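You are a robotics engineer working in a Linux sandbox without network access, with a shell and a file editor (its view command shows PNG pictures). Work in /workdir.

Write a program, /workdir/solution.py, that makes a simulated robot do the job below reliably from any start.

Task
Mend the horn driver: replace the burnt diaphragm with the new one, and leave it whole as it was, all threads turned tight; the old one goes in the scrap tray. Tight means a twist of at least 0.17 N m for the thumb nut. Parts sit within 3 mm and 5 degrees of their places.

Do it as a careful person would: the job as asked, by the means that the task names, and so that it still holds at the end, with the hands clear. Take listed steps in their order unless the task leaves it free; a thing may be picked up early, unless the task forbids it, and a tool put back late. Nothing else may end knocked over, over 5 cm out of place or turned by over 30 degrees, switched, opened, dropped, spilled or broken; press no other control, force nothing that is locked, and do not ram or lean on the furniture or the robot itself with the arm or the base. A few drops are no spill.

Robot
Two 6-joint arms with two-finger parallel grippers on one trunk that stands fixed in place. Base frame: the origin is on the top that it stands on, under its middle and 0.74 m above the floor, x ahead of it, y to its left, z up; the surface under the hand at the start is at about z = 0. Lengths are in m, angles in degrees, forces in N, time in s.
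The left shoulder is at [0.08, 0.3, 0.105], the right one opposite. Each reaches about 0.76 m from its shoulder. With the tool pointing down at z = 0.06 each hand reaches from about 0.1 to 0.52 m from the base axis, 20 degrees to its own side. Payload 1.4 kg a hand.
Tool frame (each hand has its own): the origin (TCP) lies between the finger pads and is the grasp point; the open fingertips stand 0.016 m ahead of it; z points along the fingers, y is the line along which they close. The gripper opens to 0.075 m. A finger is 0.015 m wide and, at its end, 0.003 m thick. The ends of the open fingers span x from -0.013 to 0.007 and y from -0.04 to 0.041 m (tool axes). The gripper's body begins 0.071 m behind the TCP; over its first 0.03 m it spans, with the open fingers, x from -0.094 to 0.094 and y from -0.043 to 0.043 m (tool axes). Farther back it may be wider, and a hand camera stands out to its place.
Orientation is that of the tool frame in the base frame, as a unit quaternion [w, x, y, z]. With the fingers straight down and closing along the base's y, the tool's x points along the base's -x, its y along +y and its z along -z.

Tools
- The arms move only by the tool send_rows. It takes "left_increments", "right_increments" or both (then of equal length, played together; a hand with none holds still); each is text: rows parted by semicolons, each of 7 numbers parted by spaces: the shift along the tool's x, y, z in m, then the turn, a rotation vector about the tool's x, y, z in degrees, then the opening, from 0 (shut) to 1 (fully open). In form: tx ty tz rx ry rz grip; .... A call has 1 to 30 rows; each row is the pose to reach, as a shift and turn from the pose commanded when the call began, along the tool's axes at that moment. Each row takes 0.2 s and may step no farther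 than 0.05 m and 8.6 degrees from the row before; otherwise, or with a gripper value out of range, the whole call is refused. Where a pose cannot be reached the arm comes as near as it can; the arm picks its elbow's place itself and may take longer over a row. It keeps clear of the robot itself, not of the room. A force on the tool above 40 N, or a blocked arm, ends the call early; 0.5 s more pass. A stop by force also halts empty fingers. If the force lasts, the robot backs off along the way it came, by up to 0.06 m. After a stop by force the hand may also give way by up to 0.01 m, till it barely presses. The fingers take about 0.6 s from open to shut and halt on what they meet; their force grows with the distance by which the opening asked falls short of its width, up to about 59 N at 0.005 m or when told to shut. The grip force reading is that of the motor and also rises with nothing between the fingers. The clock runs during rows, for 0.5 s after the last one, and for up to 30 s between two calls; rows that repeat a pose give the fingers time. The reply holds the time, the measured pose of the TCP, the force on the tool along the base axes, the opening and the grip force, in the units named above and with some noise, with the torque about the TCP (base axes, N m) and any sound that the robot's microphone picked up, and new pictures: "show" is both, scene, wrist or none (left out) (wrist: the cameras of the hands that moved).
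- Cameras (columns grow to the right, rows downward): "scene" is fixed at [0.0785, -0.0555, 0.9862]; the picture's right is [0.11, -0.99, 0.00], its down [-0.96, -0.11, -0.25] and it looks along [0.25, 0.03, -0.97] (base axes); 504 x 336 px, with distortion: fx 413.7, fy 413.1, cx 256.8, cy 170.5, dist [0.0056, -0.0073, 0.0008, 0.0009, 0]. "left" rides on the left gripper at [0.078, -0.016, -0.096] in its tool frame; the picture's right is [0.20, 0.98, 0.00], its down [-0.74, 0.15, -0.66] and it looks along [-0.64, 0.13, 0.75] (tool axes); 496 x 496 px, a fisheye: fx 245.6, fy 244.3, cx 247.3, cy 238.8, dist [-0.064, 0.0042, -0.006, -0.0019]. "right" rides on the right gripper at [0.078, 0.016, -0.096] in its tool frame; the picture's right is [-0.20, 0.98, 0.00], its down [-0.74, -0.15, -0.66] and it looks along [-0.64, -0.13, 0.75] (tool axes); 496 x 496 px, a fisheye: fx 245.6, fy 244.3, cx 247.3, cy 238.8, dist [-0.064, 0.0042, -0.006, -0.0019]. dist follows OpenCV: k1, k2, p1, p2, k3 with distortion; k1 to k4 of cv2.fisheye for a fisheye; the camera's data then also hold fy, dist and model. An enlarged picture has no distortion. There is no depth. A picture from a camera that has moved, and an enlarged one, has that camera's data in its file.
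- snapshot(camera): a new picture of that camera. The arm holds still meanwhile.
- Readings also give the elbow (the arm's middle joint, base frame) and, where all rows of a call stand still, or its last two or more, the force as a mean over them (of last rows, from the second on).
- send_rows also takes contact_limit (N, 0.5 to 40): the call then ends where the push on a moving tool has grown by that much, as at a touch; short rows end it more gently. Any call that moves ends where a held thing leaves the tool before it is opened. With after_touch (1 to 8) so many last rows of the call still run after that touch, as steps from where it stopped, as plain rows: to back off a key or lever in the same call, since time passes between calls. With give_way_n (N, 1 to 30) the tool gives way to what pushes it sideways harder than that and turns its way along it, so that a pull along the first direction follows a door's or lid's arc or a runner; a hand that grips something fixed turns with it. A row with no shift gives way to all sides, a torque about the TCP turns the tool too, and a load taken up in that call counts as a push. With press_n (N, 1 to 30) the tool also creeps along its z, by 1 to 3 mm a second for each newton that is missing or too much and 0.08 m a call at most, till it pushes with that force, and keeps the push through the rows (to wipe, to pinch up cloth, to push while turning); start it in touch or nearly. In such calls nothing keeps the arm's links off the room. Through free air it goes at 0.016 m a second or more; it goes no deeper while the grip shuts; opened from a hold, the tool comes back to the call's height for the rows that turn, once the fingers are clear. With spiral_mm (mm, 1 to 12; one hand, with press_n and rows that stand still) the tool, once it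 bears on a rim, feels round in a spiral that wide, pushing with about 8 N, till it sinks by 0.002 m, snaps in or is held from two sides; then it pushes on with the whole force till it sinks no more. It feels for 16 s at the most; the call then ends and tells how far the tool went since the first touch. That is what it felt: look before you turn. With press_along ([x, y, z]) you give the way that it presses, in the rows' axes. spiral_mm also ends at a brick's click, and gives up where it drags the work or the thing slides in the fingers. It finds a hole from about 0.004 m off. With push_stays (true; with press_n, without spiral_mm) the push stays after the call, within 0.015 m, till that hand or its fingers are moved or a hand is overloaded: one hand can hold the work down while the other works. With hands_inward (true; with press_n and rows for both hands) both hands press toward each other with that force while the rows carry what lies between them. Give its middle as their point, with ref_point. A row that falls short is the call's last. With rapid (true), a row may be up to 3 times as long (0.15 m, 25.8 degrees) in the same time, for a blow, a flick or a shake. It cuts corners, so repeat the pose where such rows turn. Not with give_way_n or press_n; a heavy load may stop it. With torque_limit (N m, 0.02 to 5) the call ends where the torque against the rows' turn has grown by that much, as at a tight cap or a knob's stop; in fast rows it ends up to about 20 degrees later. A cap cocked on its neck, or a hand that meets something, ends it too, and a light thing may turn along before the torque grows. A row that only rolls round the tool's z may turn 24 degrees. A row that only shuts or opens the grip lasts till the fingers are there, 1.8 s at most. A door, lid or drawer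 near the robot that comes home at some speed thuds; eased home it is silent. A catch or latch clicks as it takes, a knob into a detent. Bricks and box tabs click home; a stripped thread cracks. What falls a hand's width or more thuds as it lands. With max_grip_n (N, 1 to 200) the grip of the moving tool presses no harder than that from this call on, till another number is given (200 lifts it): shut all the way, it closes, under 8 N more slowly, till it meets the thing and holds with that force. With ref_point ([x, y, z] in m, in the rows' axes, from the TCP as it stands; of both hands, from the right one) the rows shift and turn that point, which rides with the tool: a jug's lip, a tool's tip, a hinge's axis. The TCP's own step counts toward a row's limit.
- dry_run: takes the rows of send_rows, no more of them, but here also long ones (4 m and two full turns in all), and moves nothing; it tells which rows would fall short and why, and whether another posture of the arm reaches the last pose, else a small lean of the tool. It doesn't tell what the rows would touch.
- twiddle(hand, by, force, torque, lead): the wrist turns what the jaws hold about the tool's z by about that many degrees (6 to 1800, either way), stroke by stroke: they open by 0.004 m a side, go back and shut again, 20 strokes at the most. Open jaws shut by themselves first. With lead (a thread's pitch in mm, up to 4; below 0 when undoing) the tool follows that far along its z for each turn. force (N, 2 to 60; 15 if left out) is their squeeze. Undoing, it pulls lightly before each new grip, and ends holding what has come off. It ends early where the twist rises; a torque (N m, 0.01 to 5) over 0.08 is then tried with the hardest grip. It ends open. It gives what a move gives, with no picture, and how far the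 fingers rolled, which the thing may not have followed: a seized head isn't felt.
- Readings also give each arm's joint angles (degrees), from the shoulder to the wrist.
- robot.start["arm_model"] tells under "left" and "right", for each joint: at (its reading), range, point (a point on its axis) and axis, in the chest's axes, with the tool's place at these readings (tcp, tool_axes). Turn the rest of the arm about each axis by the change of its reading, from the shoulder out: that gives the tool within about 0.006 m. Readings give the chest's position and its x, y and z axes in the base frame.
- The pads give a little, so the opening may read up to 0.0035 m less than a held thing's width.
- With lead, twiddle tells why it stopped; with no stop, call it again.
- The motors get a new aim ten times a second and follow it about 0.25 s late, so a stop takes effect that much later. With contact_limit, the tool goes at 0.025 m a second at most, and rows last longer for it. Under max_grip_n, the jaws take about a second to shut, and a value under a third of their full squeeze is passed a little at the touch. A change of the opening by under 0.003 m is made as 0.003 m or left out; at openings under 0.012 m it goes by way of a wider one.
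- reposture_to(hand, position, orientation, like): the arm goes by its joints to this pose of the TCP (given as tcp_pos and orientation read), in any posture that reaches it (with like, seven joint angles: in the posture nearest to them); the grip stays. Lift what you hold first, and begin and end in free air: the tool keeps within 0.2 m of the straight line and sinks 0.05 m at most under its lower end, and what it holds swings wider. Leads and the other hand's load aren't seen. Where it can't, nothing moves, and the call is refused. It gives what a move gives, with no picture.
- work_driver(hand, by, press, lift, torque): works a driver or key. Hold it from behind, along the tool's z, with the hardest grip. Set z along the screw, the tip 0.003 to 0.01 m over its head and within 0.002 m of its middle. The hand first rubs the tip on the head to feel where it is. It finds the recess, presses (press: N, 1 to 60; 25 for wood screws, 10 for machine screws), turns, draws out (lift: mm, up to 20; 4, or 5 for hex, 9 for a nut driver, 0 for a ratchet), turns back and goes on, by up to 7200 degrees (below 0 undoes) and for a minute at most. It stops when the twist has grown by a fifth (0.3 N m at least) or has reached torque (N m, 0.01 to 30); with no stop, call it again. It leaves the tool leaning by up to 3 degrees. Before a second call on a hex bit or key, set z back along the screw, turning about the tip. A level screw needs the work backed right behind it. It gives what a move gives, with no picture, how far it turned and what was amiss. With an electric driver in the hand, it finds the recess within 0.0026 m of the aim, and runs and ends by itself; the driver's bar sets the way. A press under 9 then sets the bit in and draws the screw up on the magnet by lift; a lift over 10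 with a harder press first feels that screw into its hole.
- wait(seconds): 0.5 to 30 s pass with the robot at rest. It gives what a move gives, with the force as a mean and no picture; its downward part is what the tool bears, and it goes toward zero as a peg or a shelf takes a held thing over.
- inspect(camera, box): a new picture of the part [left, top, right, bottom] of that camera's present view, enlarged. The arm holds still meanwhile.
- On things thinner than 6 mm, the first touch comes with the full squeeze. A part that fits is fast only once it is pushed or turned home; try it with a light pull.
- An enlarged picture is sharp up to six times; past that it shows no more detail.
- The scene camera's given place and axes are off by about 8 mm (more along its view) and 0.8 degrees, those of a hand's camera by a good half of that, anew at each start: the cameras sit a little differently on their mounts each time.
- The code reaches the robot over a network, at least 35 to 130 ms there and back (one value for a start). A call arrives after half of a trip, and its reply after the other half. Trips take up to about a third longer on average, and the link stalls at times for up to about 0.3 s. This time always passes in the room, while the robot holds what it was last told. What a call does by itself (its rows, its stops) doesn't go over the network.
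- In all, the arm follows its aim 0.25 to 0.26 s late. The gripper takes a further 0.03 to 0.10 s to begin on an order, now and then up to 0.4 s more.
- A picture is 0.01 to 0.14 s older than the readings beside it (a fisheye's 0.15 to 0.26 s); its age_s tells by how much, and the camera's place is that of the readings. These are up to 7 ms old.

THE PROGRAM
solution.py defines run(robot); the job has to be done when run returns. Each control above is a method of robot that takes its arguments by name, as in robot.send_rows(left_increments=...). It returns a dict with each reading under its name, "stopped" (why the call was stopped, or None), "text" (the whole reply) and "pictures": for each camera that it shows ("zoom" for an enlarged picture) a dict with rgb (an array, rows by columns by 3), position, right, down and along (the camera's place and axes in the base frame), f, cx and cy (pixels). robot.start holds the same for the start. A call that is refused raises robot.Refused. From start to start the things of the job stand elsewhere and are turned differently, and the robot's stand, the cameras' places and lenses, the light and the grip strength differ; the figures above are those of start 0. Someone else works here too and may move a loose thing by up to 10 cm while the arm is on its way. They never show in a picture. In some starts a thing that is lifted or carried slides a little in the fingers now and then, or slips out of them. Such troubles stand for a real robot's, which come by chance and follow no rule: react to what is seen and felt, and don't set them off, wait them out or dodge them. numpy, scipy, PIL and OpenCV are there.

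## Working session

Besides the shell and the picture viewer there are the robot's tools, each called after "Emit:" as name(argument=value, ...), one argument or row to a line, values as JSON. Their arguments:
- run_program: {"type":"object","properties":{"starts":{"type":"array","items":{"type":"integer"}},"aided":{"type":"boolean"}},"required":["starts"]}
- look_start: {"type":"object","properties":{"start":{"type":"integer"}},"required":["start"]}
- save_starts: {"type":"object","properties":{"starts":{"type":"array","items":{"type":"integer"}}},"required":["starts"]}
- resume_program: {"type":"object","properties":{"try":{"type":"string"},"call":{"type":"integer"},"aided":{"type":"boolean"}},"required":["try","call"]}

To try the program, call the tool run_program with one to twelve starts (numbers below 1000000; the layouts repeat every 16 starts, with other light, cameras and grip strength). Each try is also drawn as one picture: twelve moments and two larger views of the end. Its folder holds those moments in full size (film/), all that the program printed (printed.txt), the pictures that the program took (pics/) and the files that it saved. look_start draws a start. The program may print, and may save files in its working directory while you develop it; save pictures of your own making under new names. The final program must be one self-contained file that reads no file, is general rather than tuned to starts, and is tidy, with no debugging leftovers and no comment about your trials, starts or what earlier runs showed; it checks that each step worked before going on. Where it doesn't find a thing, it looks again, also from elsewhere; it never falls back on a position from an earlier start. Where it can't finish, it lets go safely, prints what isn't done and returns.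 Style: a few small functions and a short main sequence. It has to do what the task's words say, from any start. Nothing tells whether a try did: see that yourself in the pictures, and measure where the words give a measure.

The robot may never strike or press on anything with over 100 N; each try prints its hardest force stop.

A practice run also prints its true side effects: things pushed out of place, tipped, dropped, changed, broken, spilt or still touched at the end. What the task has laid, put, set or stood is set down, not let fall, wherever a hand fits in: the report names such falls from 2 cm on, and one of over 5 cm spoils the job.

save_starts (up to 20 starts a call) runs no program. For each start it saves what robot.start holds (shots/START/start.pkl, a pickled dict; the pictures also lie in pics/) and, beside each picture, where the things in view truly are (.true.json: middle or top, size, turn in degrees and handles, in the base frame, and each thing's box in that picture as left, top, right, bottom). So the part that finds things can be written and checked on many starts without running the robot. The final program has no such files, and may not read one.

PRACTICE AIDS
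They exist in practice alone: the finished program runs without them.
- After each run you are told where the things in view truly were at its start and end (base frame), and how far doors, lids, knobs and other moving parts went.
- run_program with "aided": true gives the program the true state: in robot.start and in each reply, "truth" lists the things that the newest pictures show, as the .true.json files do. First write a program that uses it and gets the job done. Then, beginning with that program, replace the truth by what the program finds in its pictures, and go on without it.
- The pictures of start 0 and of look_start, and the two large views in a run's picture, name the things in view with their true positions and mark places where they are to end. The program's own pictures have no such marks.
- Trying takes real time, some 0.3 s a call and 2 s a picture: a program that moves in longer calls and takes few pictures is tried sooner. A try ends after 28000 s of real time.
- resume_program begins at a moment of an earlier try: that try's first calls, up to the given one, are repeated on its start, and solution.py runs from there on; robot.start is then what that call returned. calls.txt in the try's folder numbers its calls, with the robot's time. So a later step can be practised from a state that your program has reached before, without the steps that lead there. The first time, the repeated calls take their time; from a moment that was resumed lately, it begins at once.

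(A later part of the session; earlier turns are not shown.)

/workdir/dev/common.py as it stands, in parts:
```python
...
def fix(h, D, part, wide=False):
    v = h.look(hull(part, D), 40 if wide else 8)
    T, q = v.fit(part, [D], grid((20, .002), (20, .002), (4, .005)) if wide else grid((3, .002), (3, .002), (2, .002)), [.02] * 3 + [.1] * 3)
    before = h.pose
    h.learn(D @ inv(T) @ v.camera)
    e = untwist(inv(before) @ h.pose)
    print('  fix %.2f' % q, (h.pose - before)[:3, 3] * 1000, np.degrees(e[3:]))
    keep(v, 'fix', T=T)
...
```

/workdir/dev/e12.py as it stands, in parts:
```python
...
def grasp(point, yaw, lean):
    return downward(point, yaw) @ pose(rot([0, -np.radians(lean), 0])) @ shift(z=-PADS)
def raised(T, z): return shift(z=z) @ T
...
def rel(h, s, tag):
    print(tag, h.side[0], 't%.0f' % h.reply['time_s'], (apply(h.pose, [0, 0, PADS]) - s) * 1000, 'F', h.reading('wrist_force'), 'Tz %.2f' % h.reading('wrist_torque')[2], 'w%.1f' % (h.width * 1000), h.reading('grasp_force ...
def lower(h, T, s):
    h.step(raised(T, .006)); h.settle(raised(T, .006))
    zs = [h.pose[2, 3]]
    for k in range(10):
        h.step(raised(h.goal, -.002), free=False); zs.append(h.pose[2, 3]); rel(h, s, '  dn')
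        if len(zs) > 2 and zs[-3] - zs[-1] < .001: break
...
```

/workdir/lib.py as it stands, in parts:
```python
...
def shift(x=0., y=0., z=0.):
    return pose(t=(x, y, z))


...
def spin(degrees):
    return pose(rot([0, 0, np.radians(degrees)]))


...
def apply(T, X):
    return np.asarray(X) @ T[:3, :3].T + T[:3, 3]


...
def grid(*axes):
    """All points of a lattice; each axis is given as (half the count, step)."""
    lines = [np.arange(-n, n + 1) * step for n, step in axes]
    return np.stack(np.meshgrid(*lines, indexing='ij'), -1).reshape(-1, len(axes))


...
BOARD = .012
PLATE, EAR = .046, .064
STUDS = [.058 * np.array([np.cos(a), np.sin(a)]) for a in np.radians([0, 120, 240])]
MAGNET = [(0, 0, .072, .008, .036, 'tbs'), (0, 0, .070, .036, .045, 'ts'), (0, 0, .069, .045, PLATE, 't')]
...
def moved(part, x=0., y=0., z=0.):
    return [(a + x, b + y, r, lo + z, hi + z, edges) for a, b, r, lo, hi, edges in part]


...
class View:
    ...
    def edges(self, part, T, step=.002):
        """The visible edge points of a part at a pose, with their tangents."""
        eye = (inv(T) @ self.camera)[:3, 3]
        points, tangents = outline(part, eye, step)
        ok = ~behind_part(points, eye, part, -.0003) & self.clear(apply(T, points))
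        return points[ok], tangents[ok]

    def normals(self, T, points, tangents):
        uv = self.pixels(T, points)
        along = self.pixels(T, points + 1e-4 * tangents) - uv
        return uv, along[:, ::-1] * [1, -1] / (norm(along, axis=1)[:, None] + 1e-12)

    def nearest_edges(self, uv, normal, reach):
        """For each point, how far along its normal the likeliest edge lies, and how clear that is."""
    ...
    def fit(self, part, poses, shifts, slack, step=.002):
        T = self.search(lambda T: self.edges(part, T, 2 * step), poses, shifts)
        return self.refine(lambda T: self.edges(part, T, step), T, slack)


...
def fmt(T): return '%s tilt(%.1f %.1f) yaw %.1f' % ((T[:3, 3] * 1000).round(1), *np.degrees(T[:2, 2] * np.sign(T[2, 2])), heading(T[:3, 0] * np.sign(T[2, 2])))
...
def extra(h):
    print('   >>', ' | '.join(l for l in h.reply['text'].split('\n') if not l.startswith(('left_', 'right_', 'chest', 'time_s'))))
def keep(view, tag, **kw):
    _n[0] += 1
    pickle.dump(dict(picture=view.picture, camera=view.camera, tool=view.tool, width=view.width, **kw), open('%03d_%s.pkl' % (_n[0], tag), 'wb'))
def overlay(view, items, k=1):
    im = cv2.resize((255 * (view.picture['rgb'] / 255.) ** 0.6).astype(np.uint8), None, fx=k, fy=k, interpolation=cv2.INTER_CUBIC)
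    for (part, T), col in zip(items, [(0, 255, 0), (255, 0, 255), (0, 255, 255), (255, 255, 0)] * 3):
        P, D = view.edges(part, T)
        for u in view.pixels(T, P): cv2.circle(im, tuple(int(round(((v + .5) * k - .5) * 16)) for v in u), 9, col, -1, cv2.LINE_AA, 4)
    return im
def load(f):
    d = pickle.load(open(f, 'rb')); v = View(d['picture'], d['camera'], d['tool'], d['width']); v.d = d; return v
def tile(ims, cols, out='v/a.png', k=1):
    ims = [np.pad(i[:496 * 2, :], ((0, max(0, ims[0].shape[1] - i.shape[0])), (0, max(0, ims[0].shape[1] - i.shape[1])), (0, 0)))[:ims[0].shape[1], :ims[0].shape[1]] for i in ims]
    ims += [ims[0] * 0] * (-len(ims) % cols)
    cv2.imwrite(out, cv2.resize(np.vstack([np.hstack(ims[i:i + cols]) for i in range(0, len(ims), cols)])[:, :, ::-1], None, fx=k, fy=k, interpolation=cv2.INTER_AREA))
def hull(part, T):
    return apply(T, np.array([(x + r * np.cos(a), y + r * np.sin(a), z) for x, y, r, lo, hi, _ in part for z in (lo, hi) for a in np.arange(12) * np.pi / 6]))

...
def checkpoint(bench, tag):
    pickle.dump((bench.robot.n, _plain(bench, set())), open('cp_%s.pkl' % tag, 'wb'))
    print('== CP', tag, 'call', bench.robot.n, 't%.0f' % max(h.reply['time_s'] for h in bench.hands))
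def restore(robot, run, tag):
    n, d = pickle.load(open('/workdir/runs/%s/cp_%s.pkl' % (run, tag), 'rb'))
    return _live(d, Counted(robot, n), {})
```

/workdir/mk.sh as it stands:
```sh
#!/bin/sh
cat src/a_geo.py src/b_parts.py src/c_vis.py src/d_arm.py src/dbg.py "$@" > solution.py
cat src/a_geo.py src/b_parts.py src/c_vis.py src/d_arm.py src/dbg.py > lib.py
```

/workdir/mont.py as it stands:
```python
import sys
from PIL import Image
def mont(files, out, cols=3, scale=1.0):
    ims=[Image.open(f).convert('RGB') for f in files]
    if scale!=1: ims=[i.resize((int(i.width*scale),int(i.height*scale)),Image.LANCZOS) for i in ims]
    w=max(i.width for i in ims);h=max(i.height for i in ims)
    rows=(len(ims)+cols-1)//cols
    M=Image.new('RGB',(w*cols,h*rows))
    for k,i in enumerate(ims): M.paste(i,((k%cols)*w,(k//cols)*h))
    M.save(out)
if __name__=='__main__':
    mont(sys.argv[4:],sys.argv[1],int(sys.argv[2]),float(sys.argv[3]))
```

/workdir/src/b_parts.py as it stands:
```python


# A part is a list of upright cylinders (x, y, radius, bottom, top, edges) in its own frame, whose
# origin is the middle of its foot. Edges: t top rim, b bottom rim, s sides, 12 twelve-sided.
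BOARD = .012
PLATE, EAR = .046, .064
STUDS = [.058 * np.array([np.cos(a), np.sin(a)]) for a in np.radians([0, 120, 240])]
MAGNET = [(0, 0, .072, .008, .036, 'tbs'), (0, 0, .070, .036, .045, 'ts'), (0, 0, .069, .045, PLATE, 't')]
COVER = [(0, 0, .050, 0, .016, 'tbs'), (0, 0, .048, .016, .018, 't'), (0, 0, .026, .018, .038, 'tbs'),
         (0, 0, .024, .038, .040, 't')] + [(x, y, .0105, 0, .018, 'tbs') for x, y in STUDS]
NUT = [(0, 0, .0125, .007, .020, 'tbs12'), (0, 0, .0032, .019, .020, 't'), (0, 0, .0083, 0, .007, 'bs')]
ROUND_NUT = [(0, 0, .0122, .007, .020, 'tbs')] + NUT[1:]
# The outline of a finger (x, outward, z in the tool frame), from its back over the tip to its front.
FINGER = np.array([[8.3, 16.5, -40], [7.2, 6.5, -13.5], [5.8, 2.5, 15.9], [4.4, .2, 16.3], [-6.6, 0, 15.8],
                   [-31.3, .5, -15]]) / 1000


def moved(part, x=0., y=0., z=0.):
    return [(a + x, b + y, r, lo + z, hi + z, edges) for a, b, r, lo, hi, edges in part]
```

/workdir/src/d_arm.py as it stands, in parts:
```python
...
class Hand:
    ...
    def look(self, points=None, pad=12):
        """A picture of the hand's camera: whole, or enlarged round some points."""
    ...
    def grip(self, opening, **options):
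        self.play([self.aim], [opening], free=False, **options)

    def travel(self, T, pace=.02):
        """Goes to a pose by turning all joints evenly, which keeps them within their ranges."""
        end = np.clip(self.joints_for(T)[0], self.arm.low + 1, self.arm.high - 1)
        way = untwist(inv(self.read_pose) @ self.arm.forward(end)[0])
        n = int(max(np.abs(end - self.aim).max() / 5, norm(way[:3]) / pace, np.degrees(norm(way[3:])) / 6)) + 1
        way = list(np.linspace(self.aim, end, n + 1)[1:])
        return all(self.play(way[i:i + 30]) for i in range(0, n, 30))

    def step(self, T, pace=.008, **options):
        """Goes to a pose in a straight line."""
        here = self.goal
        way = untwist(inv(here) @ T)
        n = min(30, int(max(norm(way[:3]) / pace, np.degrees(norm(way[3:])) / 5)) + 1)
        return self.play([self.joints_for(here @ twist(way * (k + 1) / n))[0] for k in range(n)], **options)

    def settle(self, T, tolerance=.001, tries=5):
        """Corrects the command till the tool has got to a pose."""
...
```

```bash
cd /workdir; grep -v '^fw\|  dn' runs/019_start0/printed.txt | head -40 | cut -c1-120; ls runs/019_start0/*.pkl | xargs -n1 basename | tr '\n' ' '; cat > t13.py <<'E'
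from lib import *
import glob,sys
fs=[f for p in sys.argv[3:] for f in sorted(glob.glob(p))]
tile([overlay(load(f),[]) for f in fs],int(sys.argv[1]),k=float(sys.argv[2]))
E
python3 t13.py 4 1 'runs/019_start0/*_all.pkl' 'runs/019_start0/*_old.pkl'
```

```text
cal 0.9568365812301636
  fix 0.74 [ 5.57 19.81  0.98] [ 0.03  5.97 -1.51]
  fix 0.71 [-0.01 -0.3  -0.49] [-0.01 -0.07 -0.03]
cal 0.9910714030265808
  fix 0.72 [-5.5  10.46 -1.11] [ 1.77 -2.95  0.08]
  fix 0.70 [ 0.09  0.15 -0.26] [ 0.04 -0.01  0.04]
== CP seen call 14 t21
nut 0 left 4 105
  fix 0.83 [-3.9  -3.35  2.36] [ 0.24 -0.17  0.12]
  fix 0.82 [ 1.93  0.04 -0.36] [ 0.2   0.05 -0.18]
at l t36 [0.03 0.86 0.43] F [-2.7  3.3 -1.5] Tz 0.02 w38.0 0.0 
  fix 0.75 [-1.56 -0.03  1.09] [0.04 0.47 0.05]
grip l t129 [-0.64  1.06  5.84] F [-0.4 -0.1  0.4] Tz 0.00 w22.5 57.1 
pull l t130 [ 0.16  1.29 12.45] F [-3.3  3.1 -2.6] Tz 0.01 w22.5 57.4 
up l t131 [-0.1  -0.16 31.24] F [ 0.7 -0.3 -0.5] Tz -0.01 w22.5 57.4 
margin 16.855683520713598
nut 2 right 0 105
  fix 0.72 [ 0.78 -0.7  -0.91] [-0.05 -0.25 -0.02]
  fix 0.72 [ 0.67 -0.95  0.01] [0.1  0.03 0.15]
at r t163 [ 0.65  0.08 -0.52] F [-1.  -2.1 -0.9] Tz -0.02 w38.0 0.0 
  fix 0.68 [-0.33 -0.79  0.16] [-0.14  0.04 -0.03]
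grip r t254 [-0.53 -0.49  6.68] F [-1.4 -0.5  0.1] Tz 0.00 w22.5 57.2 
pull r t255 [-0.62 -0.71 13.45] F [-1.8 -2.5 -1.1] Tz 0.01 w22.5 57.2 
up r t256 [-0.38 -1.19 29.96] F [-0.7 -1.  -0.9] Tz -0.01 w22.5 57.6 
margin 1.436800272992656
nut 1 left 0 105
  fix 0.73 [ 0.17  0.34 -1.88] [-0.14 -0.05  0.14]
  fix 0.73 [ 0.79  1.08 -0.32] [ 0.06  0.16 -0.14]
at l t288 [ 0.02 -0.7   0.15] F [-1.8  1.6 -0.4] Tz -0.03 w36.5 0.1 
  fix 0.53 [ 2.02  0.54 -0.02] [ 0.62 -0.55  0.44]
grip l t380 [0.93 0.18 5.71] F [0.2 0.1 1.2] Tz 0.03 w22.3 57.0 
pull l t380 [ 1.14  0.11 12.91] F [-0.9  2.4 -0.9] Tz 0.02 w22.3 58.1 
up l t382 [ 1.5  -0.12 29.59] F [-0.9  1.  -1.7] Tz 0.01 w22.3 57.2 
margin 15.713532021951849
== CP nuts call 209 t402
  fix 0.69 [ 0.5   2.14 -0.88] [0.34 0.82 0.01]
  fix 0.64 [ 0.66 -0.93  0.02] [-0.02  0.03  0.09]
at r t416 [ 0.96 -0.32  0.44] F [1.3 1.5 1. ] Tz -0.01 w72.5 0.2 
grip r t418 [ 0.54 -0.11  0.11] F [0.9 0.6 1. ] Tz -0.04 w50.4 48.0 
lift r t418 [ 0.81 -0.05  0.86] F [ 0.7  1.4 -2.1] Tz 0.02 w50.4 47.8 
001_fix.pkl 002_fix.pkl 003_fix.pkl 004_fix.pkl 005_fix.pkl 006_fix.pkl 007_fix.pkl 008_parked.pkl 009_fix.pkl 010_fix.pkl 011_fix.pkl 012_parked.pkl 013_fix.pkl 014_fix.pkl 015_fix.pkl 016_parked.pkl 017_fix.pkl 018_fix.pkl 019_cover.pkl 020_cover.pkl 021_all.pkl 022_old.pkl 023_all.pkl 024_old.pkl 025_all.pkl 026_old.pkl 027_all.pkl 028_old.pkl 029_all.pkl 030_old.pkl 031_all.pkl 032_old.pkl 033_new.pkl 034_new.pkl 035_new.pkl 036_new.pkl 037_new.pkl 038_new.pkl cp_end.pkl cp_lifted.pkl cp_nuts.pkl cp_open.pkl cp_seen.pkl 
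```

View /workdir/v/a.png

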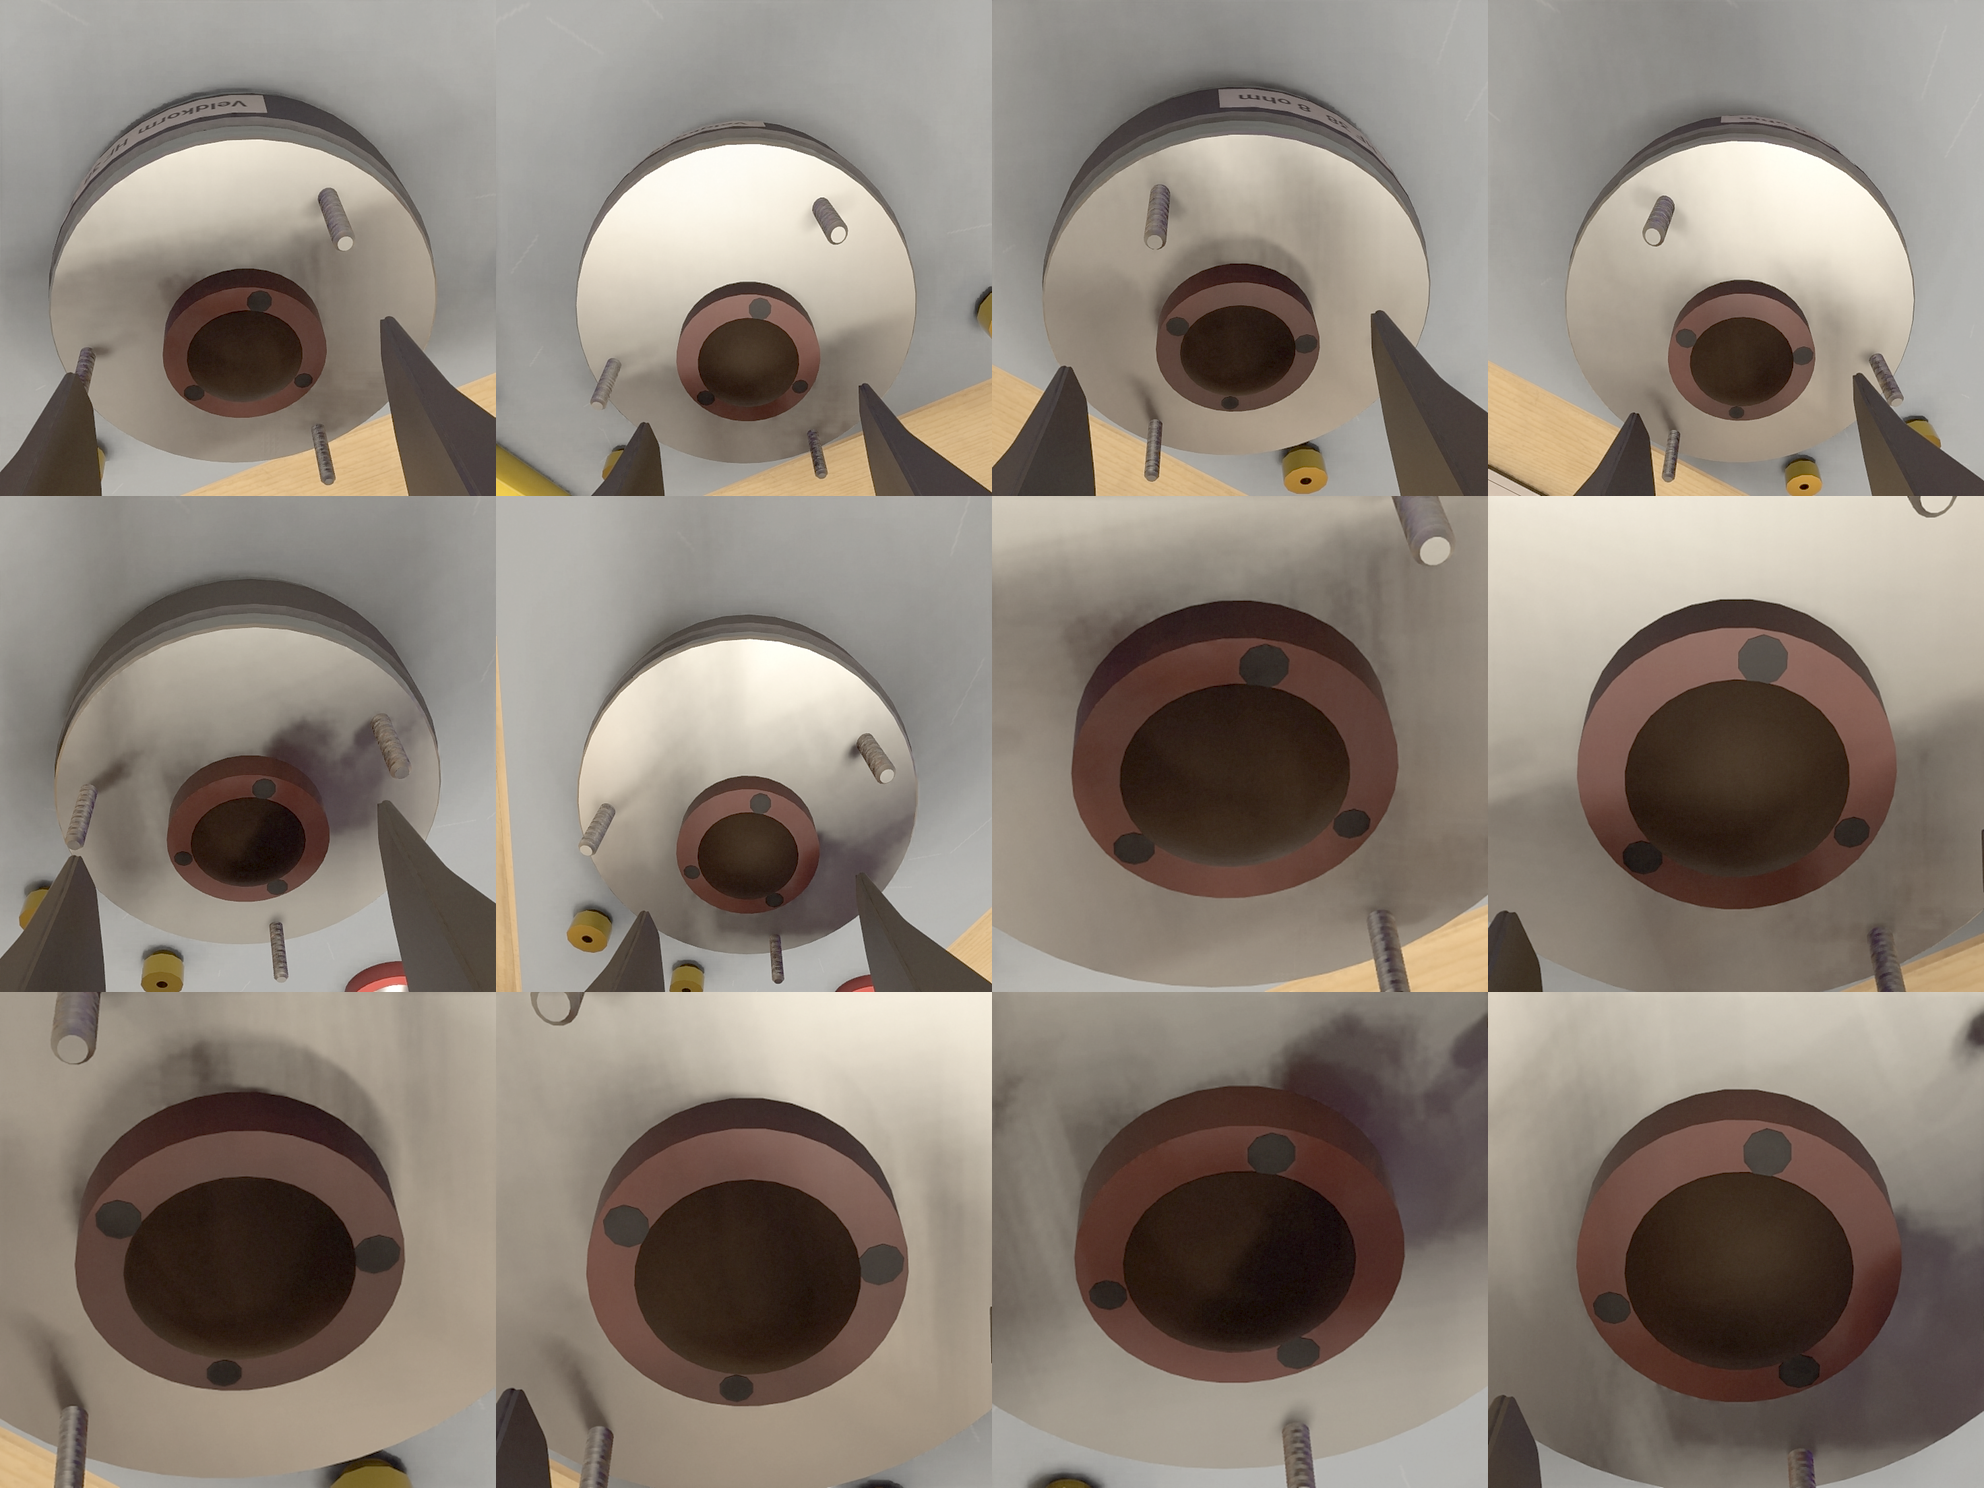

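```bash
cd /workdir; python3 t13.py 4 .8 'runs/019_start0/*_new.pkl' 'runs/019_start0/*_cover.pkl' 'runs/019_start0/*_parked.pkl'
```

```text
(no output)
```

View /workdir/v/a.png

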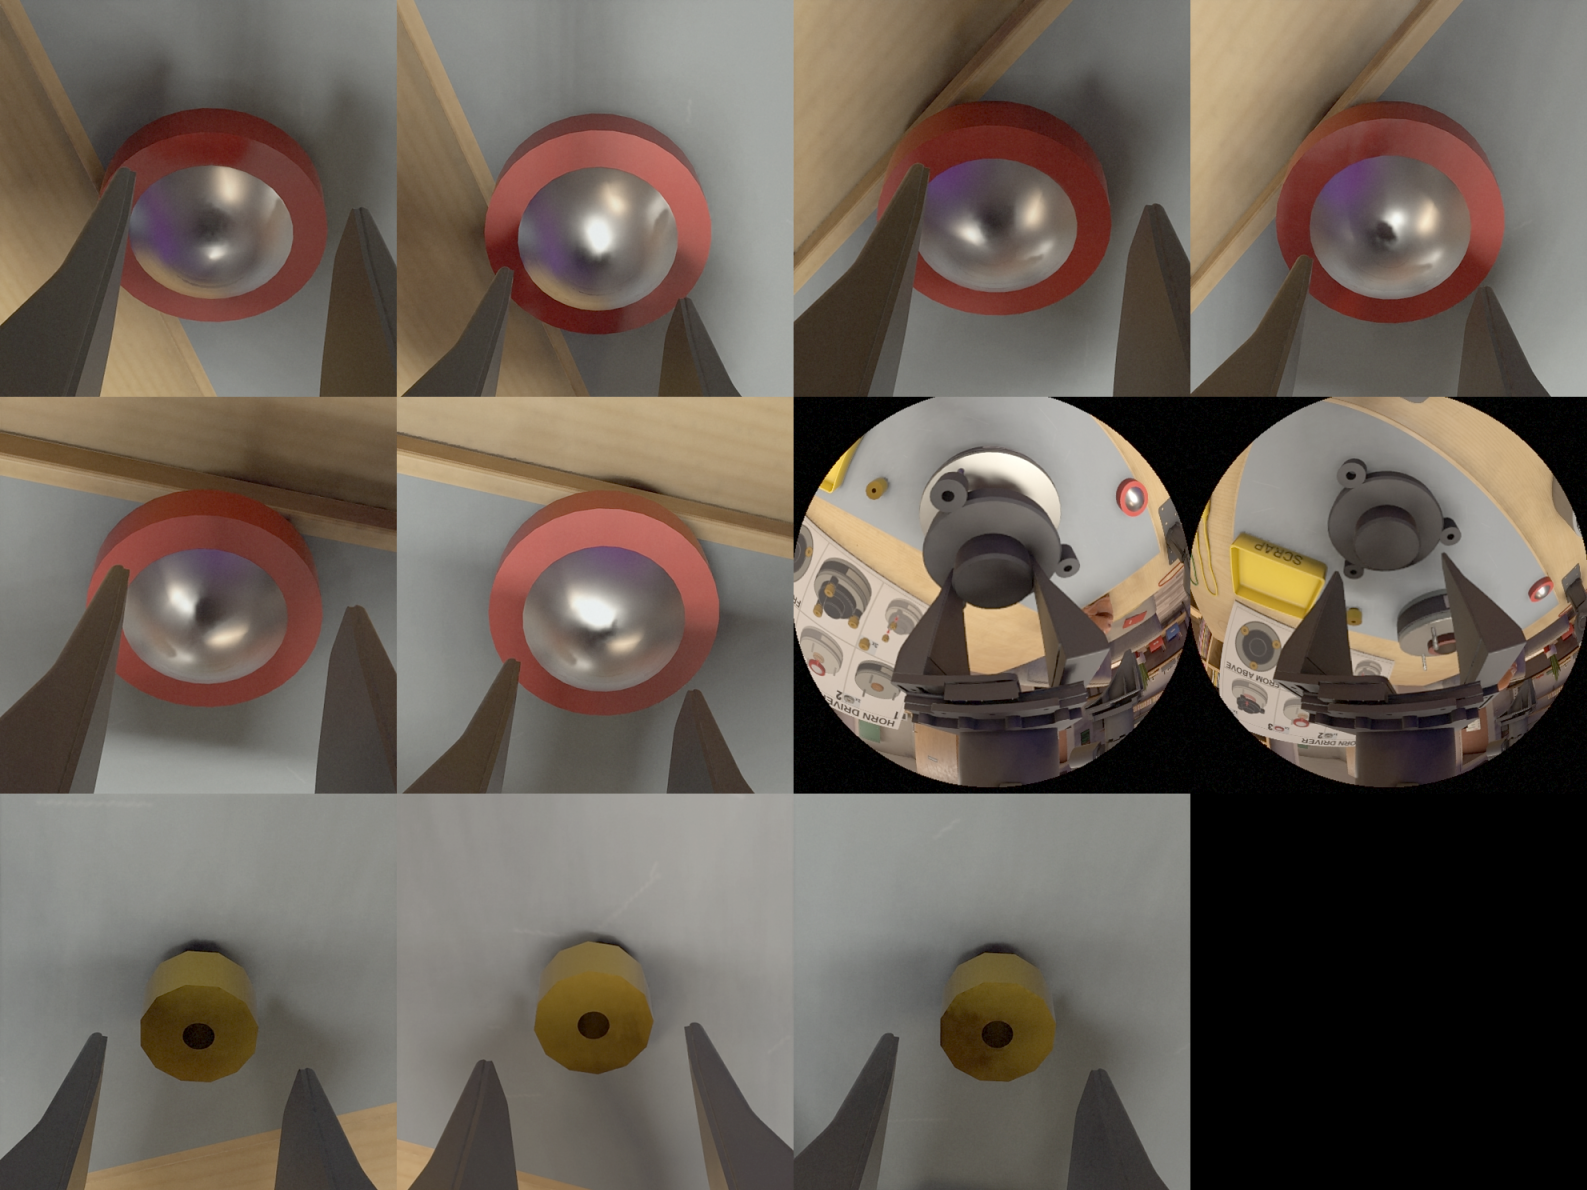

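```bash
cd /workdir; cat > t14.py <<'E'
from lib import *
import glob
D = shift(.3, .004, BOARD) @ spin(5)
al=sorted(glob.glob('runs/019_start0/*_all.pkl')); ol=sorted(glob.glob('runs/019_start0/*_old.pkl'))
PINS=[(x,y,.003,PLATE,.0745,'sb') for x,y in STUDS]+[(x,y,.002,.0745,.076,'t') for x,y in STUDS]
def ring(R,h,r): return [(0,0,R,0,h,'tbs'),(0,0,r,h-.001,h,'t')]
views=[];ims=[]
for a,o in zip(al,ol):
    v=load(a); T,q=v.fit(MAGNET+PINS+moved(ring(.029,.012,.02),z=PLATE),[D],grid((3,.002),(3,.002),(2,.002)),[.02]*3+[.1]*3)
    print('%.2f'%q,fmt(T)); w=load(o); views.append((w,T)); ims.append(overlay(v,[(MAGNET+PINS+moved(ring(.029,.012,.02),z=PLATE),T)]))
def resid(parts):
    out=[]
    for w,T in views:
        P,Dn=w.edges(parts,T@shift(z=PLATE),.001); uv,n=w.normals(T@shift(z=PLATE),P,Dn); off,c=w.nearest_edges(uv,n,6)
        out.append(np.mean(c*np.exp(-off**2/4)))
    return np.mean(out)
for name,f,rs in (('outer top',lambda r,z:[(0,0,r,z-.001,z,'t')],np.arange(.028,.0301,.00025)),('inner top',lambda r,z:[(0,0,r,z-.001,z,'t')],np.arange(.019,.0211,.00025))):
    best=sorted(((resid(f(r,z)),r,z) for r in rs for z in np.arange(.009,.015,.0005)),reverse=True)[:3]
    print(name,[(round(a,2),round(r*1000,2),round(z*1000,2)) for a,r,z in best])
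tile(ims,3)
E
python3 t14.py
```

```text
0.74 [301.2   2.9  11.8] tilt(-0.0 0.5) yaw 4.9
0.76 [300.5   3.5  11.4] tilt(-0.0 0.5) yaw 5.0
0.76 [300.8   2.9  11.9] tilt(0.2 0.5) yaw 4.9
0.77 [300.4   3.8  12.4] tilt(0.1 0.6) yaw 4.8
0.74 [299.5   2.1  11.6] tilt(0.3 0.9) yaw 4.9
0.81 [299.9   2.9  12.4] tilt(0.2 0.8) yaw 4.9
outer top [(np.float64(0.87), np.float64(29.0), np.float64(12.0)), (np.float64(0.77), np.float64(28.75), np.float64(12.0)), (np.float64(0.68), np.float64(29.0), np.float64(12.5))]
inner top [(np.float64(0.8), np.float64(20.5), np.float64(12.0)), (np.float64(0.79), np.float64(20.5), np.float64(12.5)), (np.float64(0.69), np.float64(20.25), np.float64(12.0))]
```

View /workdir/v/a.png

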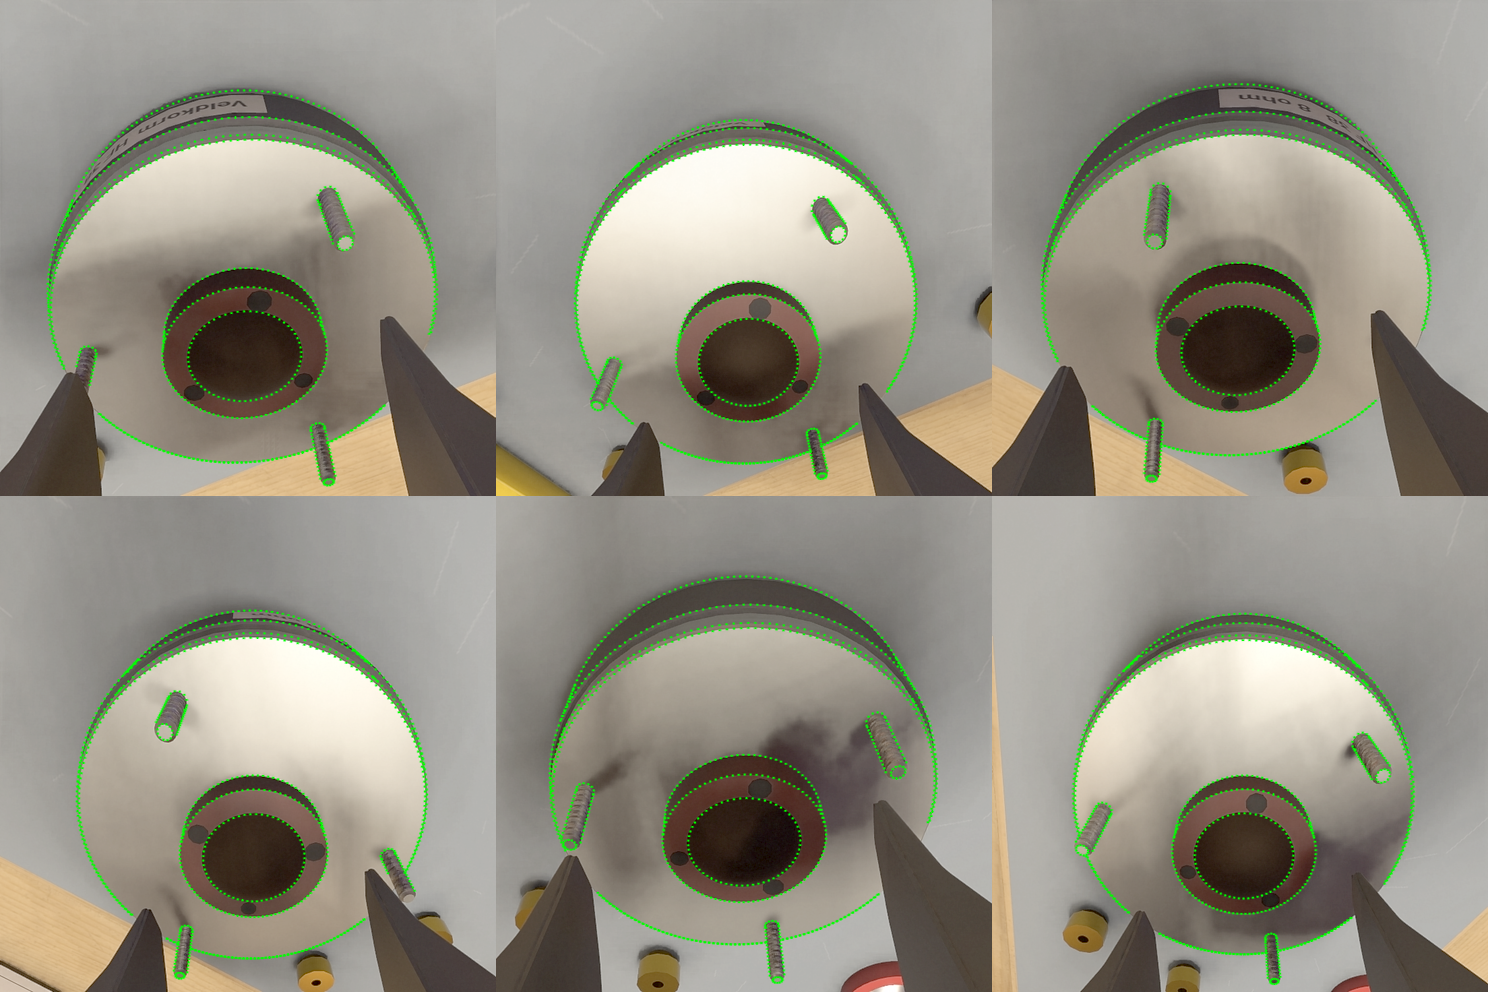

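```bash
cd /workdir; sed -n '1,/^def unscrew/p' dev/e12.py | head -n -1 > dev/e14.py; cat >> dev/e14.py <<'E'
PINS = [(x, y, .003, PLATE, .0745, 'sb') for x, y in STUDS] + [(x, y, .002, .0745, .076, 't') for x, y in STUDS]
RING = [(0, 0, .029, 0, .012, 'tbs'), (0, 0, .0205, .011, .012, 't')]
def run(robot):
    b = restore(robot, '019_start0', 'open'); D = b.D; c = D[:3, 3]; h = b.hands[1]
    s = apply(D, [0, 0, PLATE + .009]); mid = 65
    part = MAGNET + PINS + moved(RING, z=PLATE)
    G = grasp(s, mid, 0)
    h.travel(raised(G, .045)); fix(h, D, part); h.settle(raised(G, .02)); fix(h, D, part)
    h.step(G); h.settle(G); rel(h, s, 'at'); h.grip(0, max_grip_n=15); rel(h, s, 'grip'); extra(h)
    for k in range(7): h.step(raised(h.goal, .003), free=False); rel(h, s, 'lift')
    h.step(raised(G, .04)); keep(h.look(hull(part, D), 8), 'held')
    p = np.array([.33, -.245, .016 + .009]); P = grasp(p, 0, 0)
    h.travel(raised(P, .085)); keep(h.look(), 'held'); h.step(raised(P, .02)); lower(h, P, p)
    h.aim = h.joints; h.grip(.072); h.step(raised(P, .04)); keep(h.look(), 'held'); h.step(raised(P, .1))
    mid = 50
    for dy in (-70, 0, 70):
        for back, z in ((.04, .115), (.0, .09)):
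            a = np.radians(mid + dy)
            h.travel(grasp([c[0] - back * np.cos(a), c[1] - back * np.sin(a), z + .01], mid + dy, 4))
            keep(h.look(hull(MAGNET, D), 8), 'all'); keep(h.look(hull([(0, 0, .03, PLATE, PLATE + .01, '')], D), 8), 'old')
    h.travel(h.home)
    checkpoint(b, 'bare')
E
./mk.sh dev/common.py dev/e14.py
```

```text
(no output)
```

Emit:
resume_program(
  try="019_start0",
  call=253,
)

```text
start 0: the program ran to its end; ended at 515 s after 68 calls; force stops 0; side effects: none; picture: runs/020_start0/film.png
truly, at the start (base frame, m): horn driver magnet middle [0.3, 0.004, 0.05], turned -85.0 degrees; new diaphragm middle [0.147, 0.128, 0.023], turned 25.0 degrees; back cover middle [0.309, 0.005, 0.078], turned -85.0 degrees; thumb nut middle [0.358, 0.009, 0.086], turned -85.0 degrees; thumb nut middle [0.267, 0.052, 0.086], turned -85.0 degrees; thumb nut middle [0.276, -0.048, 0.086], turned -85.0 degrees; scrap top [0.33, -0.245, 0.016], turned -90.0 degrees; orange band t-shirt middle [0.394, 0.395, 0.039], its own corners (two of the hem, then the upper outer ends) [[0.396, 0.325, 0.001], [0.362, 0.404, 0.002], [0.491, 0.406, 0.001], [0.324, 0.337, 0.001]], the middle of its top edge [0.452, 0.468, 0.009], 17% lying open; scrap tray middle [0.33, -0.245, 0.025], turned -90.0 degrees; yellow patch lead middle [0.391, -0.395, 0.003]; yellow patch plug middle [0.257, -0.381, 0.007], turned -101.0 degrees; green patch lead middle [0.391, -0.46, 0.003]; yellow patch plug middle [0.257, -0.409, 0.007], turned -167.0 degrees; green patch plug middle [0.257, -0.446, 0.007], turned -127.0 degrees; green patch plug middle [0.257, -0.474, 0.007], turned -100.0 degrees; horn driver leaflet middle [0.599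, -0.14, 0.133], turned -101.0 degrees
truly, at the end (base frame, m): horn driver magnet middle [0.3, 0.004, 0.05], turned -85.0 degrees; new diaphragm middle [0.147, 0.128, 0.023], turned 25.0 degrees; back cover middle [0.214, -0.162, 0.032], turned -92.0 degrees; thumb nut middle [0.366, 0.117, 0.022], turned -7.0 degrees; thumb nut middle [0.294, 0.147, 0.022], turned -9.0 degrees; thumb nut middle [0.351, -0.122, 0.022], turned -35.0 degrees; burnt diaphragm middle [0.331, -0.245, 0.027], turned -150.0 degrees; scrap top [0.33, -0.245, 0.016], turned -90.0 degrees; scrap tray middle [0.33, -0.245, 0.025], turned -90.0 degrees; yellow patch plug middle [0.257, -0.381, 0.007], turned -101.0 degrees; yellow patch plug middle [0.257, -0.409, 0.007], turned -167.0 degrees; orange band t-shirt middle [0.394, 0.395, 0.039], its own corners (two of the hem, then the upper outer ends) [[0.396, 0.325, 0.001], [0.362, 0.404, 0.002], [0.491, 0.406, 0.001], [0.324, 0.337, 0.001]], the middle of its top edge [0.451, 0.468, 0.009], 17% lying open; green patch plug middle [0.257, -0.446, 0.007], turned -127.0 degrees; yellow patch lead middle [0.391, -0.395, 0.003]; green patch plug middle [0.257, -0.474, 0.007], turned -100.0 degrees; green patch lead middle [0.391, -0.46, 0.003]
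  fix 0.78 [-0.86 -0.41 -0.4 ] [-0.26 -0.57 -0.16]
  fix 0.84 [ 0.91 -0.95 -0.28] [ 0.04 -0.03  0.03]
at r t457 [-0.58  0.06 -0.42] F [ 1.   0.9 -0.7] Tz -0.01 w72.2 0.1 
grip r t459 [-0.07 -0.35 -0.4 ] F [1.1 1.2 0.2] Tz 0.00 w57.1 14.0 
   >> right joints allow a turn about the tool's z of: [130.0, -100.0]
lift r t459 [-0.77 -0.78  1.3 ] F [-1.2 -0.6 -0.8] Tz 0.00 w57.1 14.2 
lift r t460 [0.34 0.11 5.14] F [ 0.  -0.4 -0.6] Tz 0.01 w57.1 13.6 
lift r t461 [0.35 0.33 8.19] F [ 0.7  0.1 -0.3] Tz -0.02 w57.1 13.7 
lift r t462 [ 0.76  0.49 12.31] F [0.5 2.2 0.6] Tz 0.02 w57.1 14.0 
lift r t463 [ 0.63  0.67 15.21] F [ 1.   0.7 -0.6] Tz 0.01 w57.1 13.4 
lift r t464 [-0.26 -0.66 17.48] F [-1.4 -0.9 -1.1] Tz 0.00 w57.1 14.1 
lift r t464 [-0.56 -0.87 18.38] F [-0.4 -0.7 -0.5] Tz 0.04 w57.1 13.2 
  dn r t477 [ 1.14 -0.46  5.9 ] F [0.5 0.5 0.6] Tz -0.02 w57.1 13.8 
  dn r t478 [-0.26 -0.14  3.76] F [ 0.2 -0.3  0.1] Tz -0.03 w57.1 13.9 
  dn r t479 [0.58 0.18 1.98] F [ 1.  -0.1  1.1] Tz -0.01 w57.1 14.5 
  dn r t480 [ 0.99  0.08 -0.03] F [0.1 0.1 0. ] Tz 0.03 w57.1 13.5 
  dn r t480 [ 0.41  0.09 -1.93] F [ 0.2 -1.2  0.7] Tz -0.02 w57.1 14.1 
  dn r t481 [ 1.02 -0.11 -3.94] F [-0.1  0.1  0. ] Tz 0.00 w57.1 14.0 
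  dn r t482 [ 0.93  0.31 -4.04] F [ 0.9 -0.6  2.6] Tz 0.00 w57.1 14.3 
  dn r t483 [ 1.03 -0.01 -4.24] F [1.  0.3 4.3] Tz 0.00 w57.1 14.0 
== CP bare call 321 t515
```

```bash
cd /workdir; python3 t13.py 4 .8 'runs/020_start0/*_held.pkl' 'runs/020_start0/00[68]_all.pkl' 'runs/020_start0/012_all.pkl' 'runs/020_start0/*_old.pkl'
```

```text
(no output)
```

View /workdir/v/a.png

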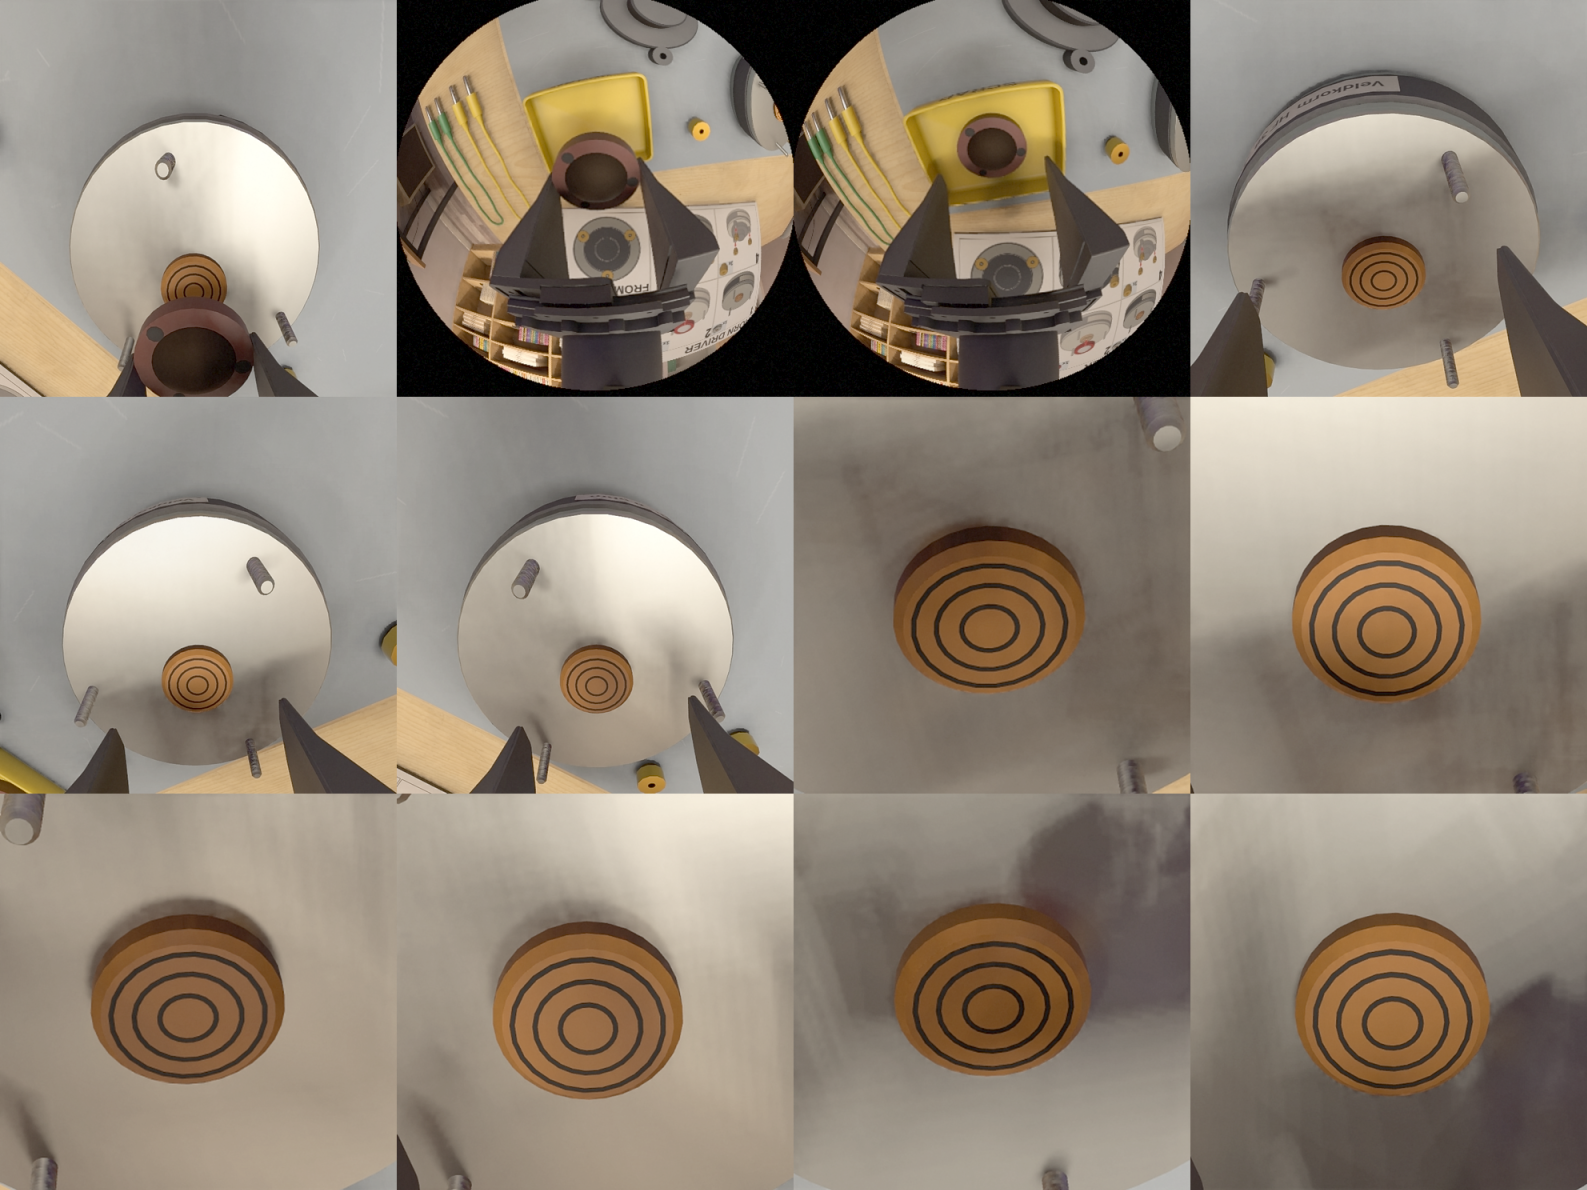

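```bash
cd /workdir; cat > t14.py <<'E'
from lib import *
import glob
D = shift(.3, .004, BOARD) @ spin(5)
al=sorted(glob.glob('runs/020_start0/*_all.pkl')); ol=sorted(glob.glob('runs/020_start0/*_old.pkl'))
PINS=[(x,y,.003,PLATE,.0745,'sb') for x,y in STUDS]+[(x,y,.002,.0745,.076,'t') for x,y in STUDS]
views=[];ims=[]
for a,o in zip(al,ol):
    v=load(a); T,q=v.fit(MAGNET+PINS,[D],grid((3,.002),(3,.002),(2,.002)),[.02]*3+[.1]*3)
    print('%.2f'%q,fmt(T)); w=load(o); views.append((w,T))
def resid(parts):
    out=[]
    for w,T in views:
        P,Dn=w.edges(parts,T@shift(z=PLATE),.001); uv,n=w.normals(T@shift(z=PLATE),P,Dn); off,c=w.nearest_edges(uv,n,5)
        out.append(np.mean(c*np.exp(-off**2/2)))
    return np.mean(out)
M=np.array([[resid([(0,0,r,z-.001,z,'t')]) for z in np.arange(0,.0101,.001)] for r in np.arange(.0135,.0211,.0005)])
for r,row in zip(np.arange(.0135,.0211,.0005),M): print('%.1f'%(r*1000),(row*100).astype(int))
E
python3 t14.py; python3 - <<'E'
import json,glob
for s in range(0,36):
    d=json.load(open('/workdir/shots/%d/pics/000_scene.true.json'%s)); d=d if isinstance(d,list) else d['things']
    if s in (0,2,7,8): print([ (t['name'],t.get('centre'),t['size'],t['yaw'],t.get('tilt')) for t in d if t['name'] in('scrap tray','horn driver leaflet')])
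E
```

```text
0.72 [301.8   2.6  11.4] tilt(-0.2 -0.1) yaw 4.9
0.73 [300.8   3.4  11. ] tilt(-0.2 0.0) yaw 5.2
0.72 [301.2   2.7  11.4] tilt(0.0 -0.1) yaw 5.0
0.73 [302.    2.8  11.8] tilt(-0.0 -0.1) yaw 4.8
0.70 [300.    2.1  11.2] tilt(0.2 0.2) yaw 5.0
0.77 [300.1   3.4  11.9] tilt(0.2 0.1) yaw 5.1
13.5 [17 16 25 25 25 12 17  0 11 15 24]
14.0 [15 23 21 23 19 18 16 24 32 26 17]
14.5 [16 18 24 18 13 22 25 60 40 30 21]
15.0 [16 19 16 17 16 18 47 11 42 30 26]
15.5 [19 15 15 13 20 26 25 65 30 31 32]
16.0 [21 15 10 12 19 37 23  9 17 30 25]
16.5 [19 16 10 13 23 20 37  4 23 28 19]
17.0 [17 19 18 16 20 23 12 45 32 14 18]
17.5 [12 15 25 26 15 14 11 19 18 16 11]
18.0 [11 14 23 31 21  6 15 14  7 12 11]
18.5 [15 15 19 22 31 10 29 10  6  4  8]
19.0 [40 37 26 23 23 78 22  8  5  4  4]
19.5 [18 29 31 22 31  6 19 15  7  4  3]
20.0 [15 17 26 27 18  4  3 15 12  7  4]
20.5 [18 13 13 26 10  5  3  3 10 10  6]
21.0 [13 15 14  5  5  8  4  3  4  7  9]
[('scrap tray', [0.33, -0.245, 0.025], [0.12, 0.1, 0.025], -90.0, 0), ('horn driver leaflet', [0.599, -0.14, 0.133], [0.42, 0.193, 0.265], -101.0, 0)]
[('scrap tray', [0.335, -0.254, 0.025], [0.12, 0.1, 0.025], -91.0, 0)]
[('scrap tray', [0.38, -0.245, 0.025], [0.12, 0.1, 0.025], -90.0, 0)]
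[('scrap tray', [0.334, -0.279, 0.025], [0.12, 0.1, 0.025], -90.0, 0)]
```

```bash
cd /workdir; python3 mont.py v/a.png 6 .62 $(for s in $(seq 0 35); do echo shots/$s/pics/000_scene.png; done)
```

```text
(no output)
```

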